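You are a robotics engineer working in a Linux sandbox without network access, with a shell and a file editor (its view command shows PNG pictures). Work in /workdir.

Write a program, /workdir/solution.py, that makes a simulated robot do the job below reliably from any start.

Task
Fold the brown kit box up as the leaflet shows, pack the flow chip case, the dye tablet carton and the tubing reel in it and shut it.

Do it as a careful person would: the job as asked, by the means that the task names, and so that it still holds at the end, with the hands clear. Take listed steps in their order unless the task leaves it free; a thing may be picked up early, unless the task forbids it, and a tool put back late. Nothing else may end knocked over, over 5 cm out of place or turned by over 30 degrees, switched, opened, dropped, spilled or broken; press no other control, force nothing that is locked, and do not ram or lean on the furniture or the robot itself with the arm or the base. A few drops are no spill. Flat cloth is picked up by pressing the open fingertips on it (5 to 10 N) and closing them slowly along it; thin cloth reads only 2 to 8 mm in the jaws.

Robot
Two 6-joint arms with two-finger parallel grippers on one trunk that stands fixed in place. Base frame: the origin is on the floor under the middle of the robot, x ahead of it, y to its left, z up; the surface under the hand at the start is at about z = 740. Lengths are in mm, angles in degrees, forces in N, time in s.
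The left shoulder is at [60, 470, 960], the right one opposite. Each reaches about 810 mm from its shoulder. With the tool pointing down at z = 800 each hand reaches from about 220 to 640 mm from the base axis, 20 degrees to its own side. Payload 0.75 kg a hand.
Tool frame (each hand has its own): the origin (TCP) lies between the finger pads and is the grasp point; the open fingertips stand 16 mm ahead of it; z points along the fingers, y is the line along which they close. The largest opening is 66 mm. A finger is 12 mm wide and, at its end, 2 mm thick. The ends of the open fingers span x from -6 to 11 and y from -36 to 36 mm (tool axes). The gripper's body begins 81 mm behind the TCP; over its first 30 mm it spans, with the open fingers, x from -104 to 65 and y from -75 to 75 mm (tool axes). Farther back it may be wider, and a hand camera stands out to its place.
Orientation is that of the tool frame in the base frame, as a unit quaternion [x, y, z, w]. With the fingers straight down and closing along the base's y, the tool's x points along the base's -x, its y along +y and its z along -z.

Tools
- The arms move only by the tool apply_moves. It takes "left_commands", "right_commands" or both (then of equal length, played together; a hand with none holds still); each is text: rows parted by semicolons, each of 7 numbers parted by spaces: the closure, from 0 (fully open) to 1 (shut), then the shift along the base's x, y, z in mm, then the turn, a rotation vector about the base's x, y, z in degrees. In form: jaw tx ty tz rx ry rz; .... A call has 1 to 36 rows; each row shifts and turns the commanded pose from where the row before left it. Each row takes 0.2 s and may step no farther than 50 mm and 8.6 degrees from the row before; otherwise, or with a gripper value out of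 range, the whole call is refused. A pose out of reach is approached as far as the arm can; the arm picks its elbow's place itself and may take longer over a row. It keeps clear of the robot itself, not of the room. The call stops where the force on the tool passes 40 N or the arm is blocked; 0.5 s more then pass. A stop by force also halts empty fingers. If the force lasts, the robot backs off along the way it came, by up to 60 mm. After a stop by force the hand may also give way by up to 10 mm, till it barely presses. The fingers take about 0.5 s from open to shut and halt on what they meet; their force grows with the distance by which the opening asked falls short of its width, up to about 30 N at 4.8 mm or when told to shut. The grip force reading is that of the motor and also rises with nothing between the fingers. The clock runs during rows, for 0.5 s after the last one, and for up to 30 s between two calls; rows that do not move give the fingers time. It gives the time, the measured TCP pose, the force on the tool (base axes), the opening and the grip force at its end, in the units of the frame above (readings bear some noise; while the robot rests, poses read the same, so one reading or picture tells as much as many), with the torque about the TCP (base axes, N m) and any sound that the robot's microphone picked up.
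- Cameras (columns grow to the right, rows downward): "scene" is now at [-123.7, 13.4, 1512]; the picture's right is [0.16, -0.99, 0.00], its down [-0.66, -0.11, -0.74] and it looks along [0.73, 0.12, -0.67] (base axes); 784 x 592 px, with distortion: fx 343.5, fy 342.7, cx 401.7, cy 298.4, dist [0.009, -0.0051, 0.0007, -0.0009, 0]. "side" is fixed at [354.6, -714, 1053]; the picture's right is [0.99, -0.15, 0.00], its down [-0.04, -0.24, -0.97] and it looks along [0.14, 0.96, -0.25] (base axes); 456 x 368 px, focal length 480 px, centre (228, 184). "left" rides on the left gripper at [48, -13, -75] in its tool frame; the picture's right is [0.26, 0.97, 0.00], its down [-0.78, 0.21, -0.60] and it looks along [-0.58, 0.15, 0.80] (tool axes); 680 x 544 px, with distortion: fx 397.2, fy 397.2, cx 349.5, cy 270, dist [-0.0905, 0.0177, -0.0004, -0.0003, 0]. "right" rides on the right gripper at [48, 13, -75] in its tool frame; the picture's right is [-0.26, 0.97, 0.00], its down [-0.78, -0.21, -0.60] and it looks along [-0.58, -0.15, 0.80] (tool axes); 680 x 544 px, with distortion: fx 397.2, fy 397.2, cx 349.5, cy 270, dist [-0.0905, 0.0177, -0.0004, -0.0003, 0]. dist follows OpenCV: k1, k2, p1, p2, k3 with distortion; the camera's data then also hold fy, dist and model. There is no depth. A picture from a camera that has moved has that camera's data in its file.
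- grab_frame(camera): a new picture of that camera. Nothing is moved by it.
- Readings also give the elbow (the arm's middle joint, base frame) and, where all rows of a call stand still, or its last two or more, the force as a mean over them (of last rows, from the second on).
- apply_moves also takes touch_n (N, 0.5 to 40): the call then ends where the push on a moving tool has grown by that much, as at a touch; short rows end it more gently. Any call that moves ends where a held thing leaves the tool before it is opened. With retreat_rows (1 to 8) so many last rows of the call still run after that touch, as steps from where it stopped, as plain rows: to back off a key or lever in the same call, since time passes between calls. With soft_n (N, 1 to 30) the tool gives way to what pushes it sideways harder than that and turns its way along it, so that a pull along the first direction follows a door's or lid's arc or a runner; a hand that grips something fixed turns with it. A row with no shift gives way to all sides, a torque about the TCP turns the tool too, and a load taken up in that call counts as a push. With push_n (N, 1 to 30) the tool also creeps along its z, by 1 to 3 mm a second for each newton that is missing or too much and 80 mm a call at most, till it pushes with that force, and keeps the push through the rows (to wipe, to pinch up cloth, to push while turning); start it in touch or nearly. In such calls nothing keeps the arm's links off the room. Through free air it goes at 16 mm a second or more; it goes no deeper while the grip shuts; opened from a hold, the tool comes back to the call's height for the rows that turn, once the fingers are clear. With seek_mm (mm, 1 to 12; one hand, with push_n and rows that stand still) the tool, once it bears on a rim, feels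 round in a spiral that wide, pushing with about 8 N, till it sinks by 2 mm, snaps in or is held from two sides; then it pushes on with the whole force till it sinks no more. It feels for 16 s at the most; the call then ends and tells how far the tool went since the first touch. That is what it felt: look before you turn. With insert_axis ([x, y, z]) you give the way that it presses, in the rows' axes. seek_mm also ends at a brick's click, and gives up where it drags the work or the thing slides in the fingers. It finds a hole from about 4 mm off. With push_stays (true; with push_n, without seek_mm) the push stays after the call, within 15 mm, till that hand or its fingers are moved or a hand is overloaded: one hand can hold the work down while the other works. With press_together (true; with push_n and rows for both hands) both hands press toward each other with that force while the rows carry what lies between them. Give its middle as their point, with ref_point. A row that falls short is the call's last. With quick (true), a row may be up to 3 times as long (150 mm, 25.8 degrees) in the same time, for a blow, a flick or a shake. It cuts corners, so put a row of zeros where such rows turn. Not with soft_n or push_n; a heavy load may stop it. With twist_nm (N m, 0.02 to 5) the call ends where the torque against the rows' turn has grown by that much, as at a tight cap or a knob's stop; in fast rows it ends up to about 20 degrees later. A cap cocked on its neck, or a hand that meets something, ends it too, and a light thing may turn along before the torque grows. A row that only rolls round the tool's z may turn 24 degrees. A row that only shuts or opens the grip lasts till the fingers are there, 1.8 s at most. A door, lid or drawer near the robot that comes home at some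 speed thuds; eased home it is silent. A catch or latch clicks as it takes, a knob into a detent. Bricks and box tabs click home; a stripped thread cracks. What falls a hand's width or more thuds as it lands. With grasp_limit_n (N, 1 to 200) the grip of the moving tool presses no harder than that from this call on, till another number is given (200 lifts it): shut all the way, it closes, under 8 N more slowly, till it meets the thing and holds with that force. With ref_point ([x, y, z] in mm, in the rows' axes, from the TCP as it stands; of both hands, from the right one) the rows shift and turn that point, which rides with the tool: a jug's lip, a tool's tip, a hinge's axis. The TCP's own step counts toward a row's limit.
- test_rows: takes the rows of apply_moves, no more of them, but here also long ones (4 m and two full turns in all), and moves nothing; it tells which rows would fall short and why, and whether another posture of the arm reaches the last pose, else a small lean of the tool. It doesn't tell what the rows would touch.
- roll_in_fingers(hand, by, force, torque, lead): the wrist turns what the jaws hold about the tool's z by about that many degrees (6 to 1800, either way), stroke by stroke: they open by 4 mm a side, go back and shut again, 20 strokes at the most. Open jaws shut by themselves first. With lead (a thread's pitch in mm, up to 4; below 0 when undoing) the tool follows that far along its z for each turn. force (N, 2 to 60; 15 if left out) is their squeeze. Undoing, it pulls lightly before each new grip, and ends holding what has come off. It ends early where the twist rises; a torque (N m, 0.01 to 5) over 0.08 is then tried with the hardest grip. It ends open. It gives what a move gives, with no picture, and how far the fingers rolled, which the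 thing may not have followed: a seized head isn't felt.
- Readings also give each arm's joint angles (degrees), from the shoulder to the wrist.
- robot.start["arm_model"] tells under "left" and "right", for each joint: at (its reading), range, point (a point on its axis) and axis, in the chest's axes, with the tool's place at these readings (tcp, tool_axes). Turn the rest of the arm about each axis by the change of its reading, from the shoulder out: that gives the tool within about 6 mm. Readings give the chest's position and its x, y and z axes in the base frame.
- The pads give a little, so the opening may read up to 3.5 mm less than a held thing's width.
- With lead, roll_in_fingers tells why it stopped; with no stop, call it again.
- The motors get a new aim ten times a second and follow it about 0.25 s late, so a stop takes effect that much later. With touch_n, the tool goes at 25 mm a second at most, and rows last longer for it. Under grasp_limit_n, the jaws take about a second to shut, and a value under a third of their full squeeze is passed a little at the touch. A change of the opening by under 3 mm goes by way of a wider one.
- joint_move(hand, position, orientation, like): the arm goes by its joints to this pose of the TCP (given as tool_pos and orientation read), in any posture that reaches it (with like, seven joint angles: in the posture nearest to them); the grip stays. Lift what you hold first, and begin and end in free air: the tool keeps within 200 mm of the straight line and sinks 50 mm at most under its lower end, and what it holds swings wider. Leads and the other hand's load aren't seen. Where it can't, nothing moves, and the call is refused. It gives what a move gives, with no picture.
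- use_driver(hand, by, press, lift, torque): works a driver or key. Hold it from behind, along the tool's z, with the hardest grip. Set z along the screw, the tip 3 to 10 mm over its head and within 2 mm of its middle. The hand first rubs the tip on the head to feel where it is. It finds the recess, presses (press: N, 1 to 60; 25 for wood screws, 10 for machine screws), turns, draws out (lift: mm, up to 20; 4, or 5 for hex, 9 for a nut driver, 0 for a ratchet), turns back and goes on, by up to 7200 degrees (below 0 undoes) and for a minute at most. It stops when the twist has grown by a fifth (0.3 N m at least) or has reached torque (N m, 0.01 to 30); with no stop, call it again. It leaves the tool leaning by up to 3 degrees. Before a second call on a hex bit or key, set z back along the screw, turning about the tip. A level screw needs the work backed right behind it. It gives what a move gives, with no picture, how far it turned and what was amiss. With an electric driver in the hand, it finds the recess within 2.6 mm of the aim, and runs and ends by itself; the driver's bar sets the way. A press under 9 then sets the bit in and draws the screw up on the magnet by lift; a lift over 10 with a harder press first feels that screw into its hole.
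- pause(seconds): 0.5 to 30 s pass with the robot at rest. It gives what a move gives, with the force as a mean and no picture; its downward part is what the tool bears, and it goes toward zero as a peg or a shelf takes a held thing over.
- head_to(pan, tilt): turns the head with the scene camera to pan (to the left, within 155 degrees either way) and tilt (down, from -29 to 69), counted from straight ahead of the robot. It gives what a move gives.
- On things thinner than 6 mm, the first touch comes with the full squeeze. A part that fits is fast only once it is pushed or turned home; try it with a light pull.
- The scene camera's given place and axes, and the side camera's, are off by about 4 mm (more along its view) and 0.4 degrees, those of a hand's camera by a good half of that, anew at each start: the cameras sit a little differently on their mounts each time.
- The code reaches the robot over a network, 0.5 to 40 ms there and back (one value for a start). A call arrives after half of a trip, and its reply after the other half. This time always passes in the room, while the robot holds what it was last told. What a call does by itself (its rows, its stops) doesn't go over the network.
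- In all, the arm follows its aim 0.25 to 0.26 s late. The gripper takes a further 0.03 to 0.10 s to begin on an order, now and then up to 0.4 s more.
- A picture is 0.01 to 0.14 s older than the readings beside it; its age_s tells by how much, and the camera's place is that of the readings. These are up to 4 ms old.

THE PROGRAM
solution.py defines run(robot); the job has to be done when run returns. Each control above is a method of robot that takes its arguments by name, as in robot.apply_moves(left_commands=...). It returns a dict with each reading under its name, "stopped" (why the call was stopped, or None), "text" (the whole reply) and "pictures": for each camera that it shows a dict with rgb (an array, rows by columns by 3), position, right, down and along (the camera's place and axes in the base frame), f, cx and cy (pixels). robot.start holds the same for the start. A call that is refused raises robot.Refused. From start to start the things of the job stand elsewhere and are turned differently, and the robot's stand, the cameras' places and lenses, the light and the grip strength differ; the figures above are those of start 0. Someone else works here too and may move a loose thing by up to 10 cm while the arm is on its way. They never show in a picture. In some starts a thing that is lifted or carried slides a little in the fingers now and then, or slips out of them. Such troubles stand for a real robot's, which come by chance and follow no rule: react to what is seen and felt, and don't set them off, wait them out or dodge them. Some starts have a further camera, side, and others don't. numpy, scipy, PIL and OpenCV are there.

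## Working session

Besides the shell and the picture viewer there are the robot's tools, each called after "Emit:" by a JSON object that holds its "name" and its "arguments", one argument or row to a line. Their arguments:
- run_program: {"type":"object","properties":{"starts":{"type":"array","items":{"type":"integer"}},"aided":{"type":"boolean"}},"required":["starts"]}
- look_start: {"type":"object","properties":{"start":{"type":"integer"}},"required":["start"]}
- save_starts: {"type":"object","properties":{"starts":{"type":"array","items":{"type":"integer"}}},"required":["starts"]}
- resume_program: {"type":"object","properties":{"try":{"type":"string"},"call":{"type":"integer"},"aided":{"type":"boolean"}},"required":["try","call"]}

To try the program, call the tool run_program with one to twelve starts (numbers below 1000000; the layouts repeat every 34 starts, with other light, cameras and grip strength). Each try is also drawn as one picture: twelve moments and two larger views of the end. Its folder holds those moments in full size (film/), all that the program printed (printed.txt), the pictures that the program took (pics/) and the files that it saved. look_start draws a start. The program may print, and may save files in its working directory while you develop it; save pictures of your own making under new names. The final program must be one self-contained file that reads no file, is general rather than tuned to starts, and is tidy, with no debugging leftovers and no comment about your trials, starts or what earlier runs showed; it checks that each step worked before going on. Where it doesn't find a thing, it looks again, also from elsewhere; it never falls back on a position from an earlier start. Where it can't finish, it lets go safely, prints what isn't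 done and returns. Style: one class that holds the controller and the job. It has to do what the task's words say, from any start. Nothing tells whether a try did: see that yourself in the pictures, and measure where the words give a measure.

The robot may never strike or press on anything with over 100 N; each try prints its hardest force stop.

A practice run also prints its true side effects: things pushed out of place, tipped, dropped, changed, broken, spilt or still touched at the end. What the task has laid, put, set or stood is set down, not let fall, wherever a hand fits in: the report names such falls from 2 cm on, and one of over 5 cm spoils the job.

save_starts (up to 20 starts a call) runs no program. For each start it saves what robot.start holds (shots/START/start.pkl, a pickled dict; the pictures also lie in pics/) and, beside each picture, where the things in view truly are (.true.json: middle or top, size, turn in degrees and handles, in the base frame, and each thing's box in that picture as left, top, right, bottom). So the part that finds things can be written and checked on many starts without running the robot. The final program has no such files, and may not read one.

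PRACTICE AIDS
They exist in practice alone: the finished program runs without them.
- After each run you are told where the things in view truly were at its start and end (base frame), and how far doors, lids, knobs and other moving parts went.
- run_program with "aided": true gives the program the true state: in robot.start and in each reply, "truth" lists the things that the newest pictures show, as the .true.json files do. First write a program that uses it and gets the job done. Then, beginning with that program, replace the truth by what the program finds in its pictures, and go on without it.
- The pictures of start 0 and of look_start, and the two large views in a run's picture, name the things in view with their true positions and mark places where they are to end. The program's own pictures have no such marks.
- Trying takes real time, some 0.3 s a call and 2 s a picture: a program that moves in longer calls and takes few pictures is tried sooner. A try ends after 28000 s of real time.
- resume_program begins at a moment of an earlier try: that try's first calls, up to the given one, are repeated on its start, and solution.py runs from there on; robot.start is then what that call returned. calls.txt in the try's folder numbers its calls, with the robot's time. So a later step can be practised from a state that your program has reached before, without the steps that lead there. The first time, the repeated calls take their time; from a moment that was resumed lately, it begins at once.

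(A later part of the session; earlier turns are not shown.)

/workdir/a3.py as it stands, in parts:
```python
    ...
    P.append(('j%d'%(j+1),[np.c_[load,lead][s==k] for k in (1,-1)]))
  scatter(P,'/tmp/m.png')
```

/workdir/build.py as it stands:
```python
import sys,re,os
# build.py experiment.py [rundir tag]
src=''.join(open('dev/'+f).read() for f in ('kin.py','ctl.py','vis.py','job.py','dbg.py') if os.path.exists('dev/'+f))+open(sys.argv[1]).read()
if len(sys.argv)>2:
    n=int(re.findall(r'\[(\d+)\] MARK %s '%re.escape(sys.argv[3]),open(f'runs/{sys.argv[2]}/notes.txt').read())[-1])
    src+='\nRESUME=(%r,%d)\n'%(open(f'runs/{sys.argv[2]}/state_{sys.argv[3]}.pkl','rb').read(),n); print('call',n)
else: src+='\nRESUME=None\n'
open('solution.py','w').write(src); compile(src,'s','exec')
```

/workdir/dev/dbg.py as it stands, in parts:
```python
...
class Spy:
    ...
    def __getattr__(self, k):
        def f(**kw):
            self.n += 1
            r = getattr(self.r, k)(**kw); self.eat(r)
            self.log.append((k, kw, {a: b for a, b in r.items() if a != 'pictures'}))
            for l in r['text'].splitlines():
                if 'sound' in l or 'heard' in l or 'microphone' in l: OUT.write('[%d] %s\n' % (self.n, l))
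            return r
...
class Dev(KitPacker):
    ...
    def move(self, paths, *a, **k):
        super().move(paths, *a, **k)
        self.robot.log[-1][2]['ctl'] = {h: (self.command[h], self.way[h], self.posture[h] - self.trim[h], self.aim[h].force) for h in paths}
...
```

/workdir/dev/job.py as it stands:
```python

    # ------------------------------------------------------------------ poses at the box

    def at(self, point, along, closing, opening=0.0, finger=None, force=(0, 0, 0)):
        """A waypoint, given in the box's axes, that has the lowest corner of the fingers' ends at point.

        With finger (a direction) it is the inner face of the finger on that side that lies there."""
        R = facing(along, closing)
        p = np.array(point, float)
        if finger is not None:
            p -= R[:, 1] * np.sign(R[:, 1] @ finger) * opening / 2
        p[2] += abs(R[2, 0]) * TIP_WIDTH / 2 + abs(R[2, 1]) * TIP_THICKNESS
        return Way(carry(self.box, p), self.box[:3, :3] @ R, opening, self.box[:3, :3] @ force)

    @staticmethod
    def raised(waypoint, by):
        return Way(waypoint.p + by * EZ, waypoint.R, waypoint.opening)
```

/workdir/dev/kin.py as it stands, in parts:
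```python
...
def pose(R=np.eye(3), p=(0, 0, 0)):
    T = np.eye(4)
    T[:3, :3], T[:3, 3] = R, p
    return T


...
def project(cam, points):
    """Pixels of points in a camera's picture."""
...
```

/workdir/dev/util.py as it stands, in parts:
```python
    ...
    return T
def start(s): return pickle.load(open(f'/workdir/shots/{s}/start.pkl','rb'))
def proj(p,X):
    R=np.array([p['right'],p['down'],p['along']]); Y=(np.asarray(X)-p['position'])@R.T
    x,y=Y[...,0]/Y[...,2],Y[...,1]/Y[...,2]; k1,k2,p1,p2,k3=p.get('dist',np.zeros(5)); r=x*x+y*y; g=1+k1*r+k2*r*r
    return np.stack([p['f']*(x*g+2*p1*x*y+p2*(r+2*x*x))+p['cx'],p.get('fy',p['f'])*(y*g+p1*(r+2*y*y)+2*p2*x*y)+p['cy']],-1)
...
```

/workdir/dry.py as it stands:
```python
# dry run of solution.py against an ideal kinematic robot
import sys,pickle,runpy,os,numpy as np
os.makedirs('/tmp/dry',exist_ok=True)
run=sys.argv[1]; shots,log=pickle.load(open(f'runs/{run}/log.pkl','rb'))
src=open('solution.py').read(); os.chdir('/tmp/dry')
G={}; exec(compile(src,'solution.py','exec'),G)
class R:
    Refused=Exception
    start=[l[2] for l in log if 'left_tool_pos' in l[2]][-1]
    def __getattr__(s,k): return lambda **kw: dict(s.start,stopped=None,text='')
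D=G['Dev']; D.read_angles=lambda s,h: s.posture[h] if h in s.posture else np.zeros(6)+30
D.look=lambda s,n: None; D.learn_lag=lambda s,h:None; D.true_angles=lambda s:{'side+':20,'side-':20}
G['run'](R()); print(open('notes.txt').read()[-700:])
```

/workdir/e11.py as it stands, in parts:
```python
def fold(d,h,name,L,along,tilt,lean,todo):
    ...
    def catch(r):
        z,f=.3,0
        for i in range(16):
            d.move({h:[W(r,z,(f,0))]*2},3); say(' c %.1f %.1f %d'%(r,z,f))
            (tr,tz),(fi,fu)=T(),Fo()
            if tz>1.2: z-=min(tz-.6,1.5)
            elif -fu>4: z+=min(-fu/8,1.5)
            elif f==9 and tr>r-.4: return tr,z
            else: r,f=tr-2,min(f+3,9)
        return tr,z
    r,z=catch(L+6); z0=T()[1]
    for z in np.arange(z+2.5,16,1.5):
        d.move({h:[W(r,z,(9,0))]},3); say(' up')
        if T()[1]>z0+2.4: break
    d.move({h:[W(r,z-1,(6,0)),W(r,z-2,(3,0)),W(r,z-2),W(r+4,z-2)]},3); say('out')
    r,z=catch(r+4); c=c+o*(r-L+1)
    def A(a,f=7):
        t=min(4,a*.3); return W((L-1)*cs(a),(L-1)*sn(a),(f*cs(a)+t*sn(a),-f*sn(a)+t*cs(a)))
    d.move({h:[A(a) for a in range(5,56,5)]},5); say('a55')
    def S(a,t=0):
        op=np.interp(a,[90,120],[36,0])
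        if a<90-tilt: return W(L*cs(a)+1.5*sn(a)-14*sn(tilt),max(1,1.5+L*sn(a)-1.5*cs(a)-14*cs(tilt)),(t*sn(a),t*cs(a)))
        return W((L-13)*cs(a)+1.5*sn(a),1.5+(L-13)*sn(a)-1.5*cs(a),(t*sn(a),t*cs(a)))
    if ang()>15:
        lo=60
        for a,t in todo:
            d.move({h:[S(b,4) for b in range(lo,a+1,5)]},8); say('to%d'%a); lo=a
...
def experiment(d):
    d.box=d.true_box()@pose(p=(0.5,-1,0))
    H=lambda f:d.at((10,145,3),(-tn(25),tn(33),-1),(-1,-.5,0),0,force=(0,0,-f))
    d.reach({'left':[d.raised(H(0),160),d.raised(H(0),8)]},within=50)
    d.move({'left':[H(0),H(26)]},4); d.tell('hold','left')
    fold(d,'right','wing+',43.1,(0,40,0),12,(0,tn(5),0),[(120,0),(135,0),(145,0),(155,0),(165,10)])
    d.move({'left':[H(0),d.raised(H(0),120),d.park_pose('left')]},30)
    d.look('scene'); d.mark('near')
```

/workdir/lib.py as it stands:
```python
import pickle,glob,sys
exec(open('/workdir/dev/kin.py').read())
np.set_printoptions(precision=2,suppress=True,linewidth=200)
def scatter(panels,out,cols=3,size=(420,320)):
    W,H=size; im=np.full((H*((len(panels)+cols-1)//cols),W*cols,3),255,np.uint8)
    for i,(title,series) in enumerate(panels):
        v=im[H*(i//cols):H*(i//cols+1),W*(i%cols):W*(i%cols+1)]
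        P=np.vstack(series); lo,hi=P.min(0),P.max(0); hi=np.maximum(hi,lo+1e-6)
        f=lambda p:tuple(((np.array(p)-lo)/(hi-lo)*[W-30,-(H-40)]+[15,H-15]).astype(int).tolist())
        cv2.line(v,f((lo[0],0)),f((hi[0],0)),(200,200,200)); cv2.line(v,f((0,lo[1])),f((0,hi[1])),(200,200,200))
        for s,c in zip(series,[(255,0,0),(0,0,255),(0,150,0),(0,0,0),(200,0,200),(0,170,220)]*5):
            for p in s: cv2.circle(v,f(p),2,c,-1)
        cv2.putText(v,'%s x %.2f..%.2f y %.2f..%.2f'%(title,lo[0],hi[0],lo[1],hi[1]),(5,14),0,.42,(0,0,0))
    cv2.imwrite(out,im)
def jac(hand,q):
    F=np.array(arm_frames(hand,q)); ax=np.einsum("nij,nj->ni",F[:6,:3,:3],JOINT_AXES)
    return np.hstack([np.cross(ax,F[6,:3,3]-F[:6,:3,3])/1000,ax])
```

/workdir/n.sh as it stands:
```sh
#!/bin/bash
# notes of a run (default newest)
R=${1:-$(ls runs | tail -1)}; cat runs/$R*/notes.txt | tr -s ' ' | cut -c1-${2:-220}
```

```bash
cd /workdir && cat dev/util.py; cat > a5.py <<'E'
from lib import *
import json
names=set(); tiles=[]
for s in range(34):
    st=pickle.load(open(f'shots/{s}/start.pkl','rb')); cam=dict(st['pictures']['scene'])
    cam['T']=pose(np.column_stack([cam['right'],cam['down'],cam['along']]),cam['position']); cam['dist']=np.array(cam['dist'])
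    X,Y=np.meshgrid(np.arange(850,150,-4.5),np.arange(620,-620,-4.5),indexing='ij')
    px=project(cam,np.stack([X,Y,0*X+742],-1)).astype(np.float32)
    im=cv2.remap(cam['rgb'],px[...,0],px[...,1],cv2.INTER_LINEAR)[...,::-1].copy()
    for x in (300,500): cv2.line(im,(0,int((850-x)/4.5)),(12,int((850-x)/4.5)),(0,0,255))
    cv2.putText(im,str(s),(2,14),0,.5,(255,0,0),2); tiles.append(im)
tiles+=[tiles[0]*0]
cv2.imwrite('/tmp/m.png',np.vstack([np.hstack(tiles[i:i+5]) for i in range(0,35,5)]))
E
python3 a5.py
```

```text
import numpy as np, cv2, json, glob, pickle
from scipy.spatial.transform import Rotation as Rot
def truth(s):
    T={}
    for f in glob.glob(f'/workdir/shots/{s}/pics/*.true.json'):
        for t in json.load(open(f))['things']: T[t['name']]=t
    return T
def start(s): return pickle.load(open(f'/workdir/shots/{s}/start.pkl','rb'))
def proj(p,X):
    R=np.array([p['right'],p['down'],p['along']]); Y=(np.asarray(X)-p['position'])@R.T
    x,y=Y[...,0]/Y[...,2],Y[...,1]/Y[...,2]; k1,k2,p1,p2,k3=p.get('dist',np.zeros(5)); r=x*x+y*y; g=1+k1*r+k2*r*r
    return np.stack([p['f']*(x*g+2*p1*x*y+p2*(r+2*x*x))+p['cx'],p.get('fy',p['f'])*(y*g+p1*(r+2*y*y)+2*p2*x*y)+p['cy']],-1)
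def fk(m,q):
    T=np.eye(4)
    for i in range(7):
        a=np.array(m['axis'][i]); 
        if not a.any(): continue
        R=Rot.from_rotvec(a/np.linalg.norm(a)*np.radians(q[i]-m['at'][i])).as_matrix(); p=np.array(m['point'][i])
        A=np.eye(4); A[:3,:3]=R; A[:3,3]=p-R@p; T=T@A
    B=np.eye(4); B[:3,:3]=np.array(m['tool_axes']).T; B[:3,3]=m['tcp']
    return T@B
```

View /tmp/m.png

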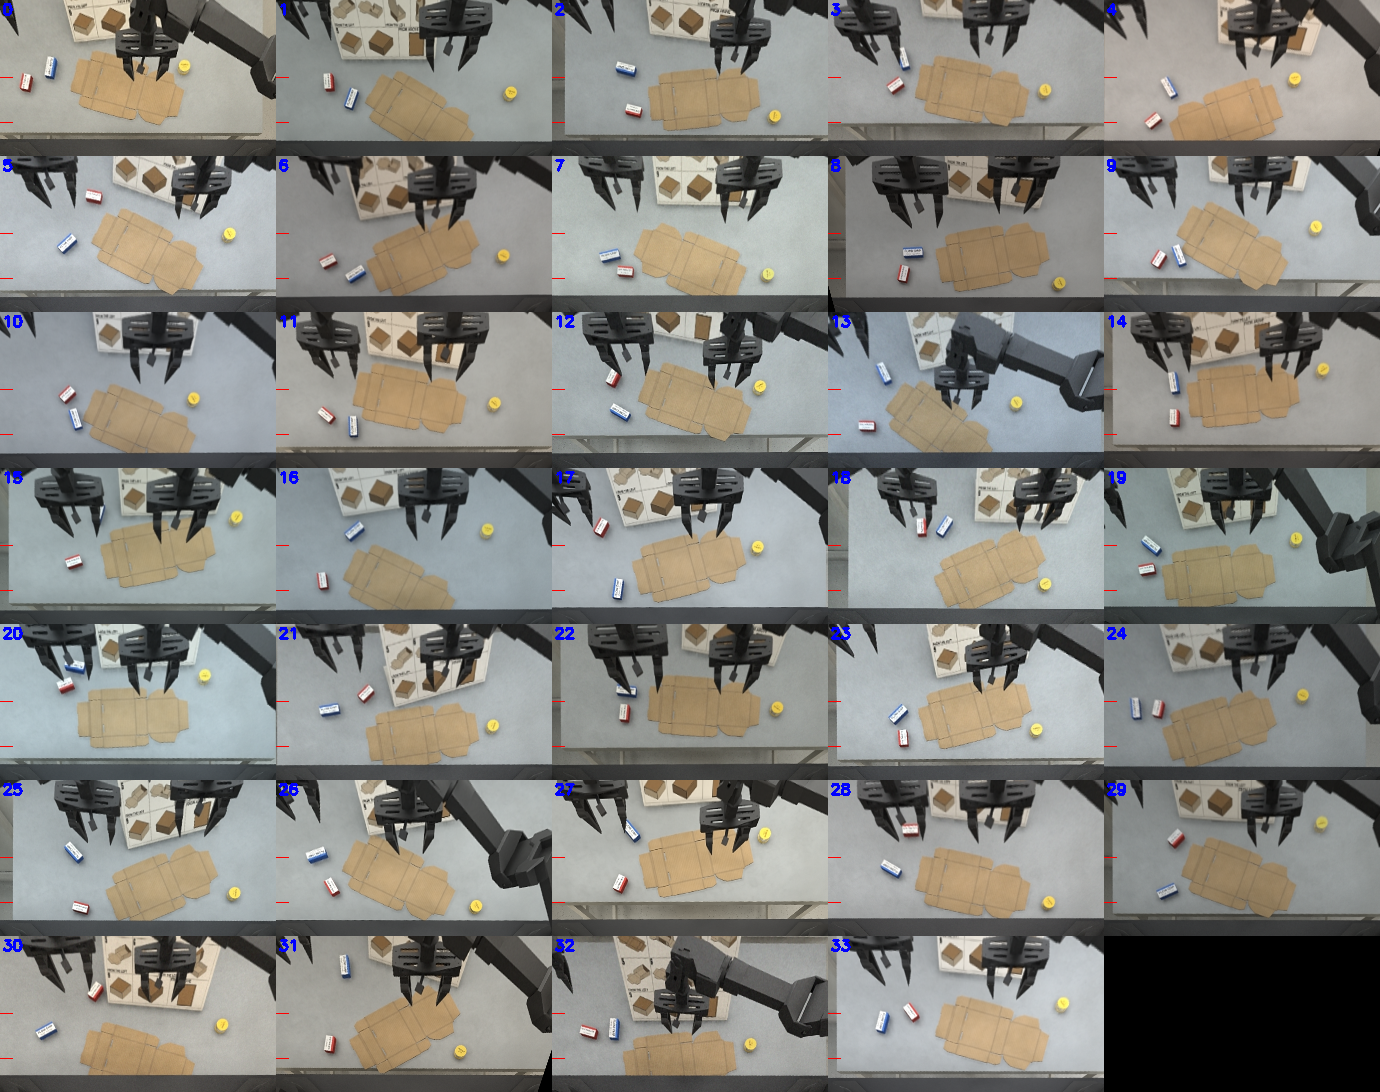

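```bash
cd /workdir && python3 - <<'E'
s=open('e11.py').read()
s=s.replace("def A(a,f=7):\n        t=min(4,a*.3)","def A(a):\n        f=np.interp(a,[25,50],[12,5]); t=min(4,a*.6)")
s=s.replace("; say(' c %.1f %.1f %d'%(r,z,f))","").replace("[(120,0),(135,0),(145,0),(155,0),(165,10)]","[(100,0),(120,0),(135,0),(145,0),(155,0),(165,10)]")
s=s.replace("    d.move({h:[A(a) for a in range(5,56,5)]},5); say('a55')","    for a in (10,20,30,40,50): d.move({h:[A(a-5),A(a)]},3); say('a%d'%a)")
s=s.replace("1.5+(L-13)*sn(a)-1.5*cs(a),(t*sn(a),t*cs(a)))","1.5+(L-13)*sn(a)-1.5*cs(a),(t*sn(a),t*cs(a)),op)")
open('e11.py','w').write(s)
E
python3 build.py e11.py 010_start2 cal;  python3 dry.py 010_start2 | tail -3
```

```text
call 42
[68] end box 407 8 741 y-174 t0 side+=20.0 side-=20.0
[70] MARK near box 407 8 741 y-174 t0 side+=20.0 side-=20.0
```

Emit:
{"name": "resume_program", "arguments": {
  "try": "010_start2",
  "call": 42,
  "aided": true
}}

```text
start 2: the program ran to its end; ended at 169 s after 33 calls; force stops 0; side effects: none; picture: runs/022_start2/film.png
truly, at the start (base frame, mm): brown kit box middle [409.0, 7.0, 741.0], turned -174.0 degrees; flow chip case middle [539.0, 295.0, 749.0], turned 75.0 degrees; brown kit box inside top [409.0, 6.0, 743.0], turned -174.0 degrees; dye tablet carton middle [351.0, 259.0, 749.0], turned 76.0 degrees; tubing reel middle [324.0, -370.0, 749.0], turned -8.0 degrees; brown kit box right back ear middle [312.0, -105.0, 741.0], turned to 0.0 degrees (shut 90.0, open 0.0); brown kit box right lid wing middle [333.0, -204.0, 741.0], turned to 0.0 degrees (shut 90.0, open 0.0); brown kit box back wall middle [419.0, -95.0, 741.0], turned to -0.0 degrees (shut 90.0, open 0.0); brown kit box lid middle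 [429.0, -191.0, 741.0], turned to 0.0 degrees (shut 90.0, open 0.0); brown kit box right side middle [302.0, -4.0, 741.0], turned to -0.0 degrees (shut 90.0, open 0.0); brown kit box inner wall middle [393.0, 166.0, 741.0], turned to -0.0 degrees (shut 90.0, open 0.0); brown kit box lid flap middle [438.0, -283.0, 741.0], turned to 0.0 degrees (shut 90.0, open 0.0); brown kit box wall top middle [395.0, 138.0, 741.0], turned to -0.0 degrees (shut 90.0, open 0.0); brown kit box left back ear middle [525.0, -83.0, 741.0], turned to 0.0 degrees (shut 90.0, open 0.0); brown kit box left lid wing middle [525.0, -185.0, 741.0], turned to 0.0 degrees (shut 90.0, open 0.0); brown kit box front wall middle [398.0, 109.0, 741.0], turned to -0.0 degrees (shut 90.0, open 0.0)
truly, at the end (base frame, mm): brown kit box middle [404.0, 9.0, 742.0], turned -171.0 degrees; flow chip case middle [539.0, 295.0, 749.0], turned 75.0 degrees; brown kit box inside top [404.0, 7.0, 743.0], turned -171.0 degrees; dye tablet carton middle [351.0, 259.0, 749.0], turned 76.0 degrees; tubing reel middle [324.0, -370.0, 749.0], turned -8.0 degrees; brown kit box lid flap middle [449.0, -279.0, 741.0], turned to 0.0 degrees (shut 90.0, open 0.0); brown kit box right lid wing middle [340.0, -206.0, 742.0], turned to 0.3 degrees (shut 90.0, open 0.0); brown kit box lid middle [435.0, -188.0, 741.0], turned to 0.0 degrees (shut 90.0, open 0.0); brown kit box inner wall middle [380.0, 167.0, 742.0], turned to 0.0 degrees (shut 90.0, open 0.0); brown kit box wall top middle [384.0, 139.0, 742.0], turned to 0.0 degrees (shut 90.0, open 0.0); brown kit box left lid wing middle [531.0, -176.0, 742.0], turned to 0.2 degrees (shut 90.0, open 0.0); brown kit box front wall middle [388.0, 110.0, 742.0], turned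 to 0.0 degrees (shut 90.0, open 0.0); brown kit box left front ear middle [494.0, 127.0, 742.0], turned to 0.0 degrees (shut 90.0, open 0.0); brown kit box right back ear middle [314.0, -108.0, 742.0], turned to 0.0 degrees (shut 90.0, open 0.0); brown kit box back wall middle [420.0, -92.0, 742.0], turned to -0.0 degrees (shut 90.0, open 0.0); brown kit box right front ear middle [283.0, 94.0, 742.0], turned to 0.0 degrees (shut 90.0, open 0.0)
truly, parts that move: brown kit box right back ear turns from 90 (shut) to 0 (open) degrees: 0 at the start, 0 to 0 on the way, 0 at the end; brown kit box right lid wing turns from 90 (shut) to 0 (open) degrees: 0 at the start, 0 to 6.5 on the way, 0.3 at the end; brown kit box back wall turns from 90 (shut) to 0 (open) degrees: -0 at the start, -0.1 to -0 on the way, -0 at the end; brown kit box lid turns from 90 (shut) to 0 (open) degrees: 0 at the start, 0 to 0.2 on the way, 0 at the end; brown kit box right side turns from 90 (shut) to 0 (open) degrees: -0 at the start, -0 to -0 on the way, 0 at the end; brown kit box inner wall turns from 90 (shut) to 0 (open) degrees: -0 at the start, -0 to -0 on the way, 0 at the end; brown kit box lid flap turns from 90 (shut) to 0 (open) degrees: 0 at the start, 0 to 0 on the way, 0 at the end; brown kit box wall top turns from 90 (shut) to 0 (open) degrees: -0 at the start, -0 to -0 on the way, 0 at the end
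```

```bash
cd /workdir; ./n.sh
```

```text
[44] hold box 409 7 742 y-174 t0 | tip [ 7.4 144.9 6.8] err [-2.6 -0.1 0.7] F [-1.2 0.9 26. ]
[57] up [39.6 0.9] [5. 2.] 0.80 0.10
[58] up [39.5 2.9] [4. 3.] 3.30 0.10
[59] up [39.4 5. ] [5. 4.] 6.00 0.10
[60] out [44.1 4.2] [-2. 1.] 1.70 0.10
[67] a10 [38.2 5.3] [9. 3.] 6.50 0.20
[68] a20 [25.7 19.6] [1. 2.] 0.30 0.10
[69] a30 [23.8 23.9] [-0. 1.] 0.30 0.10
[70] a40 [22.8 29.1] [-0. 2.] 0.30 0.10
[71] a50 [20.1 34.7] [0. 1.] 0.30 0.10
[72] end box 404 9 742 y-171 t0 wing+=0.3
[75] MARK near box 404 9 742 y-171 t0 wing+=0.3
```

```bash
cd /workdir && ls && wc -l dev/*.py && cat dev/kin.py
```

```text
a1.py
a2.py
a3.py
a4.py
a5.py
build.py
dev
dry.py
e10.py
e11.py
e3.py
e4.py
e5.py
e6.py
e7.py
e8.py
e9.py
exp1.py
exp2.py
fit.pkl
geo.py
half.py
lib.py
mont.py
n.sh
ov.py
pics
runs
shots
solution.py
start0
t1.py
t2.py
t3.py
t4.py
t5.py
t6.py
t7.py
t8.py
t9.py
  162 dev/ctl.py
   73 dev/dbg.py
   17 dev/job.py
  193 dev/kin.py
   21 dev/util.py
  139 dev/vis.py
  605 total
import math
import pickle
import time
from collections import namedtuple

import cv2
import numpy as np
from scipy.optimize import least_squares
from scipy.spatial.transform import Rotation

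HANDS = ("left", "right")
SIDE = {"left": 1.0, "right": -1.0}
EX, EY, EZ = np.eye(3)
SHOULDER = {"left": np.array([60.0, 470.0, 960.0]), "right": np.array([60.0, -470.0, 960.0])}
UPPER_ARM = np.array([59.55, 0.0, 300.0])
FOREARM, WRIST_TO_TCP = 300.0, 199.8
TIP = np.array([3.0, 0.0, 16.0])
TIP_WIDTH, TIP_THICKNESS = 9.5, 2.0
JOINT_AXES = (EZ, EY, EY, EZ, EY, EZ)
LINK_MASSES = ((1, (20, 0, 200), 0.8), (2, (0, 0, 110), 0.32), (3, (0, 0, -50), 0.41), (5, (0, 0, 83), 0.71))
OPENING = 66.0
DOWN = np.diag([-1.0, 1.0, -1.0])
JOINT_RANGE = np.array([[-170, -100, 20, -170, -100, -171], [170, 68, 170, 170, 123, 171]])
# How far each motor lags, in degrees: against its way, per N m of weight, and at all times.
LEAD = np.array([[0.25, 0.6, 0.4, 0.1, 0.15, 0.25], [0, -0.13, -0.2, -1.2, -1.0, 0], [0.0] * 6])
LEAD_SPREAD = np.array([[0.15, 0.2, 0.2, 0.1, 0.1, 0.1], [0.1, 0.06, 0.1, 1.0, 1.0, 0.1], [0.15, 0.4, 0.4, 0.2, 0.2, 0.2]])
STIFFNESS = np.array([1.7, 5.3, 4.0, 1.4, 1.4, 0.3])  # N m per degree
# Likely errors of the joints' readings, the arms' stands, the three cameras' mounts and the blank's place.
ERROR_SPREAD = np.array([3.0] * 12 + [3.0, 3.0, 0.7, 0.2, 0.2] * 2 + ([2.0] * 3 + [0.25] * 3) * 2
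                        + [5.0] * 3 + [0.4] * 3 + [20.0, 20.0, 3.0, 5.0])

# A waypoint: the point between the fingers' ends, the tool's axes, the opening and the force to exert.
Way = namedtuple("Way", "p R opening force", defaults=(OPENING, np.zeros(3)))

TABLE_Z, CARD = 740.0, 3.0
OUTLINE = [(0, -182.9), (27, -182.9), (29, -185.9), (60, -185.9), (62, -182.9), (76, -182.9), (78.9, -134),
           (84, -132.7), (120.7, -132.7), (130.8, -112.5), (130.8, -73), (132.7, -73), (132.7, 73), (130.8, 73),
           (130.8, 112.6), (120.7, 132.8), (84, 132.8), (78.3, 134.2), (92.9, 140.6), (106.4, 156.1),
           (120.2, 181.8), (120.2, 248.5), (78.9, 264.8), (79, 270.5), (72.8, 270.7), (60.6, 314.7), (0, 314.7)]
OUTLINE = np.array(OUTLINE + [(-u, v) for u, v in OUTLINE[-2:0:-1]], float)


# A panel of the blank: its parent, a point of its crease, the way it extends from there and its corners, all flat.
Panel = namedtuple("Panel", "parent crease outward corners")
PANELS = {
    "base": Panel(None, (0, 0), (0, 1), [(-81.5, -76.5), (81.5, -76.5), (81.5, 76.5), (-81.5, 76.5)]),
    "front": Panel("base", (0, -76.5), (0, -1), [(83, -76.5), (-83, -76.5), (-83, -127.6), (83, -127.6)]),
    "top": Panel("front", (0, -127.6), (0, -1), [(79, -127.6), (-79, -127.6), (-79, -134.4), (79, -134.4)]),
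    "inner": Panel("top", (0, -134.4), (0, -1), [(79, -134.4), (-79, -134.4), (-76, -182.9), (76, -182.9)]),
    "back": Panel("base", (0, 76.5), (0, 1), [(-83, 76.5), (83, 76.5), (83, 127.6), (-83, 127.6)]),
    "lid": Panel("back", (0, 127.6), (0, 1), [(-78, 127.6), (78, 127.6), (78, 270.5), (-78, 270.5)]),
    "flap": Panel("lid", (0, 270.5), (0, 1), [(-72.8, 270.5), (72.8, 270.5), (60.6, 314.7), (-60.6, 314.7)]),
}
PANELS.update({
    name + mark: Panel(parent.format(mark), (s * crease[0], crease[1]), (s * outward[0], outward[1]),
                       [(s * u, v) for u, v in corners[::s]])
    for name, parent, crease, outward, corners in (
        ("side", "base", (81.5, 0), (1, 0), [(81.5, 73), (81.5, -73), (132.7, -73), (132.7, 73)]),
        ("fear", "side{}", (107, -73.2), (0, -1),
         [(130.8, -73.2), (84, -73.2), (84, -132.7), (120.7, -132.7), (130.8, -112.5)]),
        ("bear", "side{}", (107, 73.2), (0, 1),
         [(84, 73.2), (130.8, 73.2), (130.8, 112.5), (120.7, 132.7), (84, 132.7)]),
        ("wing", "lid", (77.1, 200), (1, 0),
         [(77.1, 265.5), (77.1, 133.7), (92.9, 140.6), (106.4, 156.1), (120.2, 181.8), (120.2, 248.5)]))
    for s, mark in ((1, "+"), (-1, "-"))})


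def unit(v):
    v = np.asarray(v, float)
    return v / np.linalg.norm(v)


def turn(axis, degrees):
    return cv2.Rodrigues(unit(axis) * math.radians(degrees))[0]


def pose(R=np.eye(3), p=(0, 0, 0)):
    T = np.eye(4)
    T[:3, :3], T[:3, 3] = R, p
    return T


def inverse(T):
    return pose(T[:3, :3].T, -T[:3, :3].T @ T[:3, 3])


def carry(T, points):
    return np.asarray(points, float) @ T[:3, :3].T + T[:3, 3]


def rotvec(R):
    return Rotation.from_matrix(R).as_rotvec(degrees=True)


def from_rotvec(v):
    return cv2.Rodrigues(np.radians(np.asarray(v, float)))[0]


def arm_frames(hand, q):
    """Frames of the six joints and of the TCP at the joint angles q."""
    frames, T = [], pose(p=SHOULDER[hand])
    for axis, offset, angle in zip(JOINT_AXES, (0 * EZ, 0 * EZ, UPPER_ARM, FOREARM * EZ, 0 * EZ, 0 * EZ), q):
        T = T @ pose(turn(axis, angle), offset)
        frames.append(T)
    return frames + [T @ pose(p=WRIST_TO_TCP * EZ)]


def arm_angles(hand, T, like=(0, 0, 0, 0, 90, 0)):
    """Joint angles that put the TCP at T, in the posture nearest to like; None beyond the reach."""
    w = T[:3, 3] - WRIST_TO_TCP * T[:3, 2] - SHOULDER[hand]
    upper, far = np.linalg.norm(UPPER_ARM), np.linalg.norm(w)
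    c = (far ** 2 - upper ** 2 - FOREARM ** 2) / (2 * upper * FOREARM)
    if abs(c) > 1:
        return None
    bend, crook = math.acos(c), math.atan2(UPPER_ARM[0], UPPER_ARM[2])
    lean = math.atan2(math.hypot(w[0], w[1]), w[2]) - math.atan2(FOREARM * math.sin(bend), upper + FOREARM * c)
    q = np.degrees([math.atan2(w[1], w[0]), lean - crook, bend + crook])
    M = (turn(EZ, q[0]) @ turn(EY, q[1] + q[2])).T @ T[:3, :3]
    wrist = np.degrees([math.atan2(M[1, 2], M[0, 2]), math.acos(np.clip(M[2, 2], -1, 1)),
                        math.atan2(M[2, 1], -M[2, 0])])
    flipped = wrap(wrist * [1, -1, 1] + [180, 0, 180])
    return np.concatenate([q, min(wrist, flipped, key=lambda a: np.abs(a[:2] - like[3:5]) @ [1, 2])])


def joint_torques(q, force=np.zeros(3)):
    """The torques, in N m, that the arm's weight and that a force at the fingers' ends put on the joints."""
    frames = np.array(arm_frames("left", q))
    axes = np.einsum("nij,nj->ni", frames[:6, :3, :3], JOINT_AXES)

    def of(link, point, load):
        return np.cross(axes, carry(frames[link], point) - frames[:6, :3, 3]) @ load * (np.arange(6) <= link) / 1000

    return sum(of(link, centre, -9.81 * mass * EZ) for link, centre, mass in LINK_MASSES), of(6, TIP, force)


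def wrap(degrees):
    return (np.asarray(degrees, float) + 180) % 360 - 180


def facing(along, closing):
    """Tool axes with the fingers pointing along and closing as nearly as can be along closing."""
    z = unit(along)
    x = unit(np.cross(closing, z))
    return np.column_stack([x, np.cross(z, x), z])


def project(cam, points):
    """Pixels of points in a camera's picture."""
    P = carry(inverse(cam["T"]), points)
    depth = np.maximum(P[..., 2], 1e-3)
    x, y = np.clip(P[..., 0] / depth, -1.6, 1.6), np.clip(P[..., 1] / depth, -1.6, 1.6)
    k1, k2, p1, p2, _ = cam["dist"]
    r = x * x + y * y
    g = 1 + k1 * r + k2 * r * r
    u = x * g + 2 * p1 * x * y + p2 * (r + 2 * x * x)
    v = y * g + p1 * (r + 2 * y * y) + 2 * p2 * x * y
    return np.stack([cam["f"] * u + cam["cx"], cam["fy"] * v + cam["cy"]], -1)


def on_level(cam, pixels, z):
    """Where the rays through these pixels meet the level plane at the height z."""
    K = np.array([[cam["f"], 0, cam["cx"]], [0, cam["fy"], cam["cy"]], [0, 0, 1]])
    xy = cv2.undistortPoints(np.asarray(pixels, float).reshape(-1, 1, 2), K, cam["dist"]).reshape(-1, 2)
    rays = np.column_stack([xy, np.ones(len(xy))]) @ cam["T"][:3, :3].T
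    return cam["T"][:3, 3] + rays * ((z - cam["T"][2, 3]) / rays[:, 2:])


def nudged(T, x):
    """T shifted by x[:3] and turned by x[3:], both in its own axes."""
    return T @ pose(from_rotvec(x[3:6]), x[:3])


def difference(A, B):
    """The nudge that takes A to B."""
    D = inverse(A) @ B
    return np.concatenate([D[:3, 3], rotvec(D[:3, :3])])


def panel_frame(name, angles):
    """The frame that takes the flat blank's points on this panel to where they are in the folded box."""
    panel = PANELS[name]
    if panel.parent is None:
        return np.eye(4)
    pivot = np.array([*panel.crease, CARD / 2])
    R = turn(np.cross([*panel.outward, 0], EZ), angles.get(name, 0.0))
    return panel_frame(panel.parent, angles) @ pose(R, pivot - R @ pivot)


def pinching(closing, along):
    """Tool axes with the fingers closing along closing and pointing as nearly as can be along along."""
    y = unit(closing)
    x = unit(np.cross(y, along))
    return np.column_stack([x, y, np.cross(x, y)])
```

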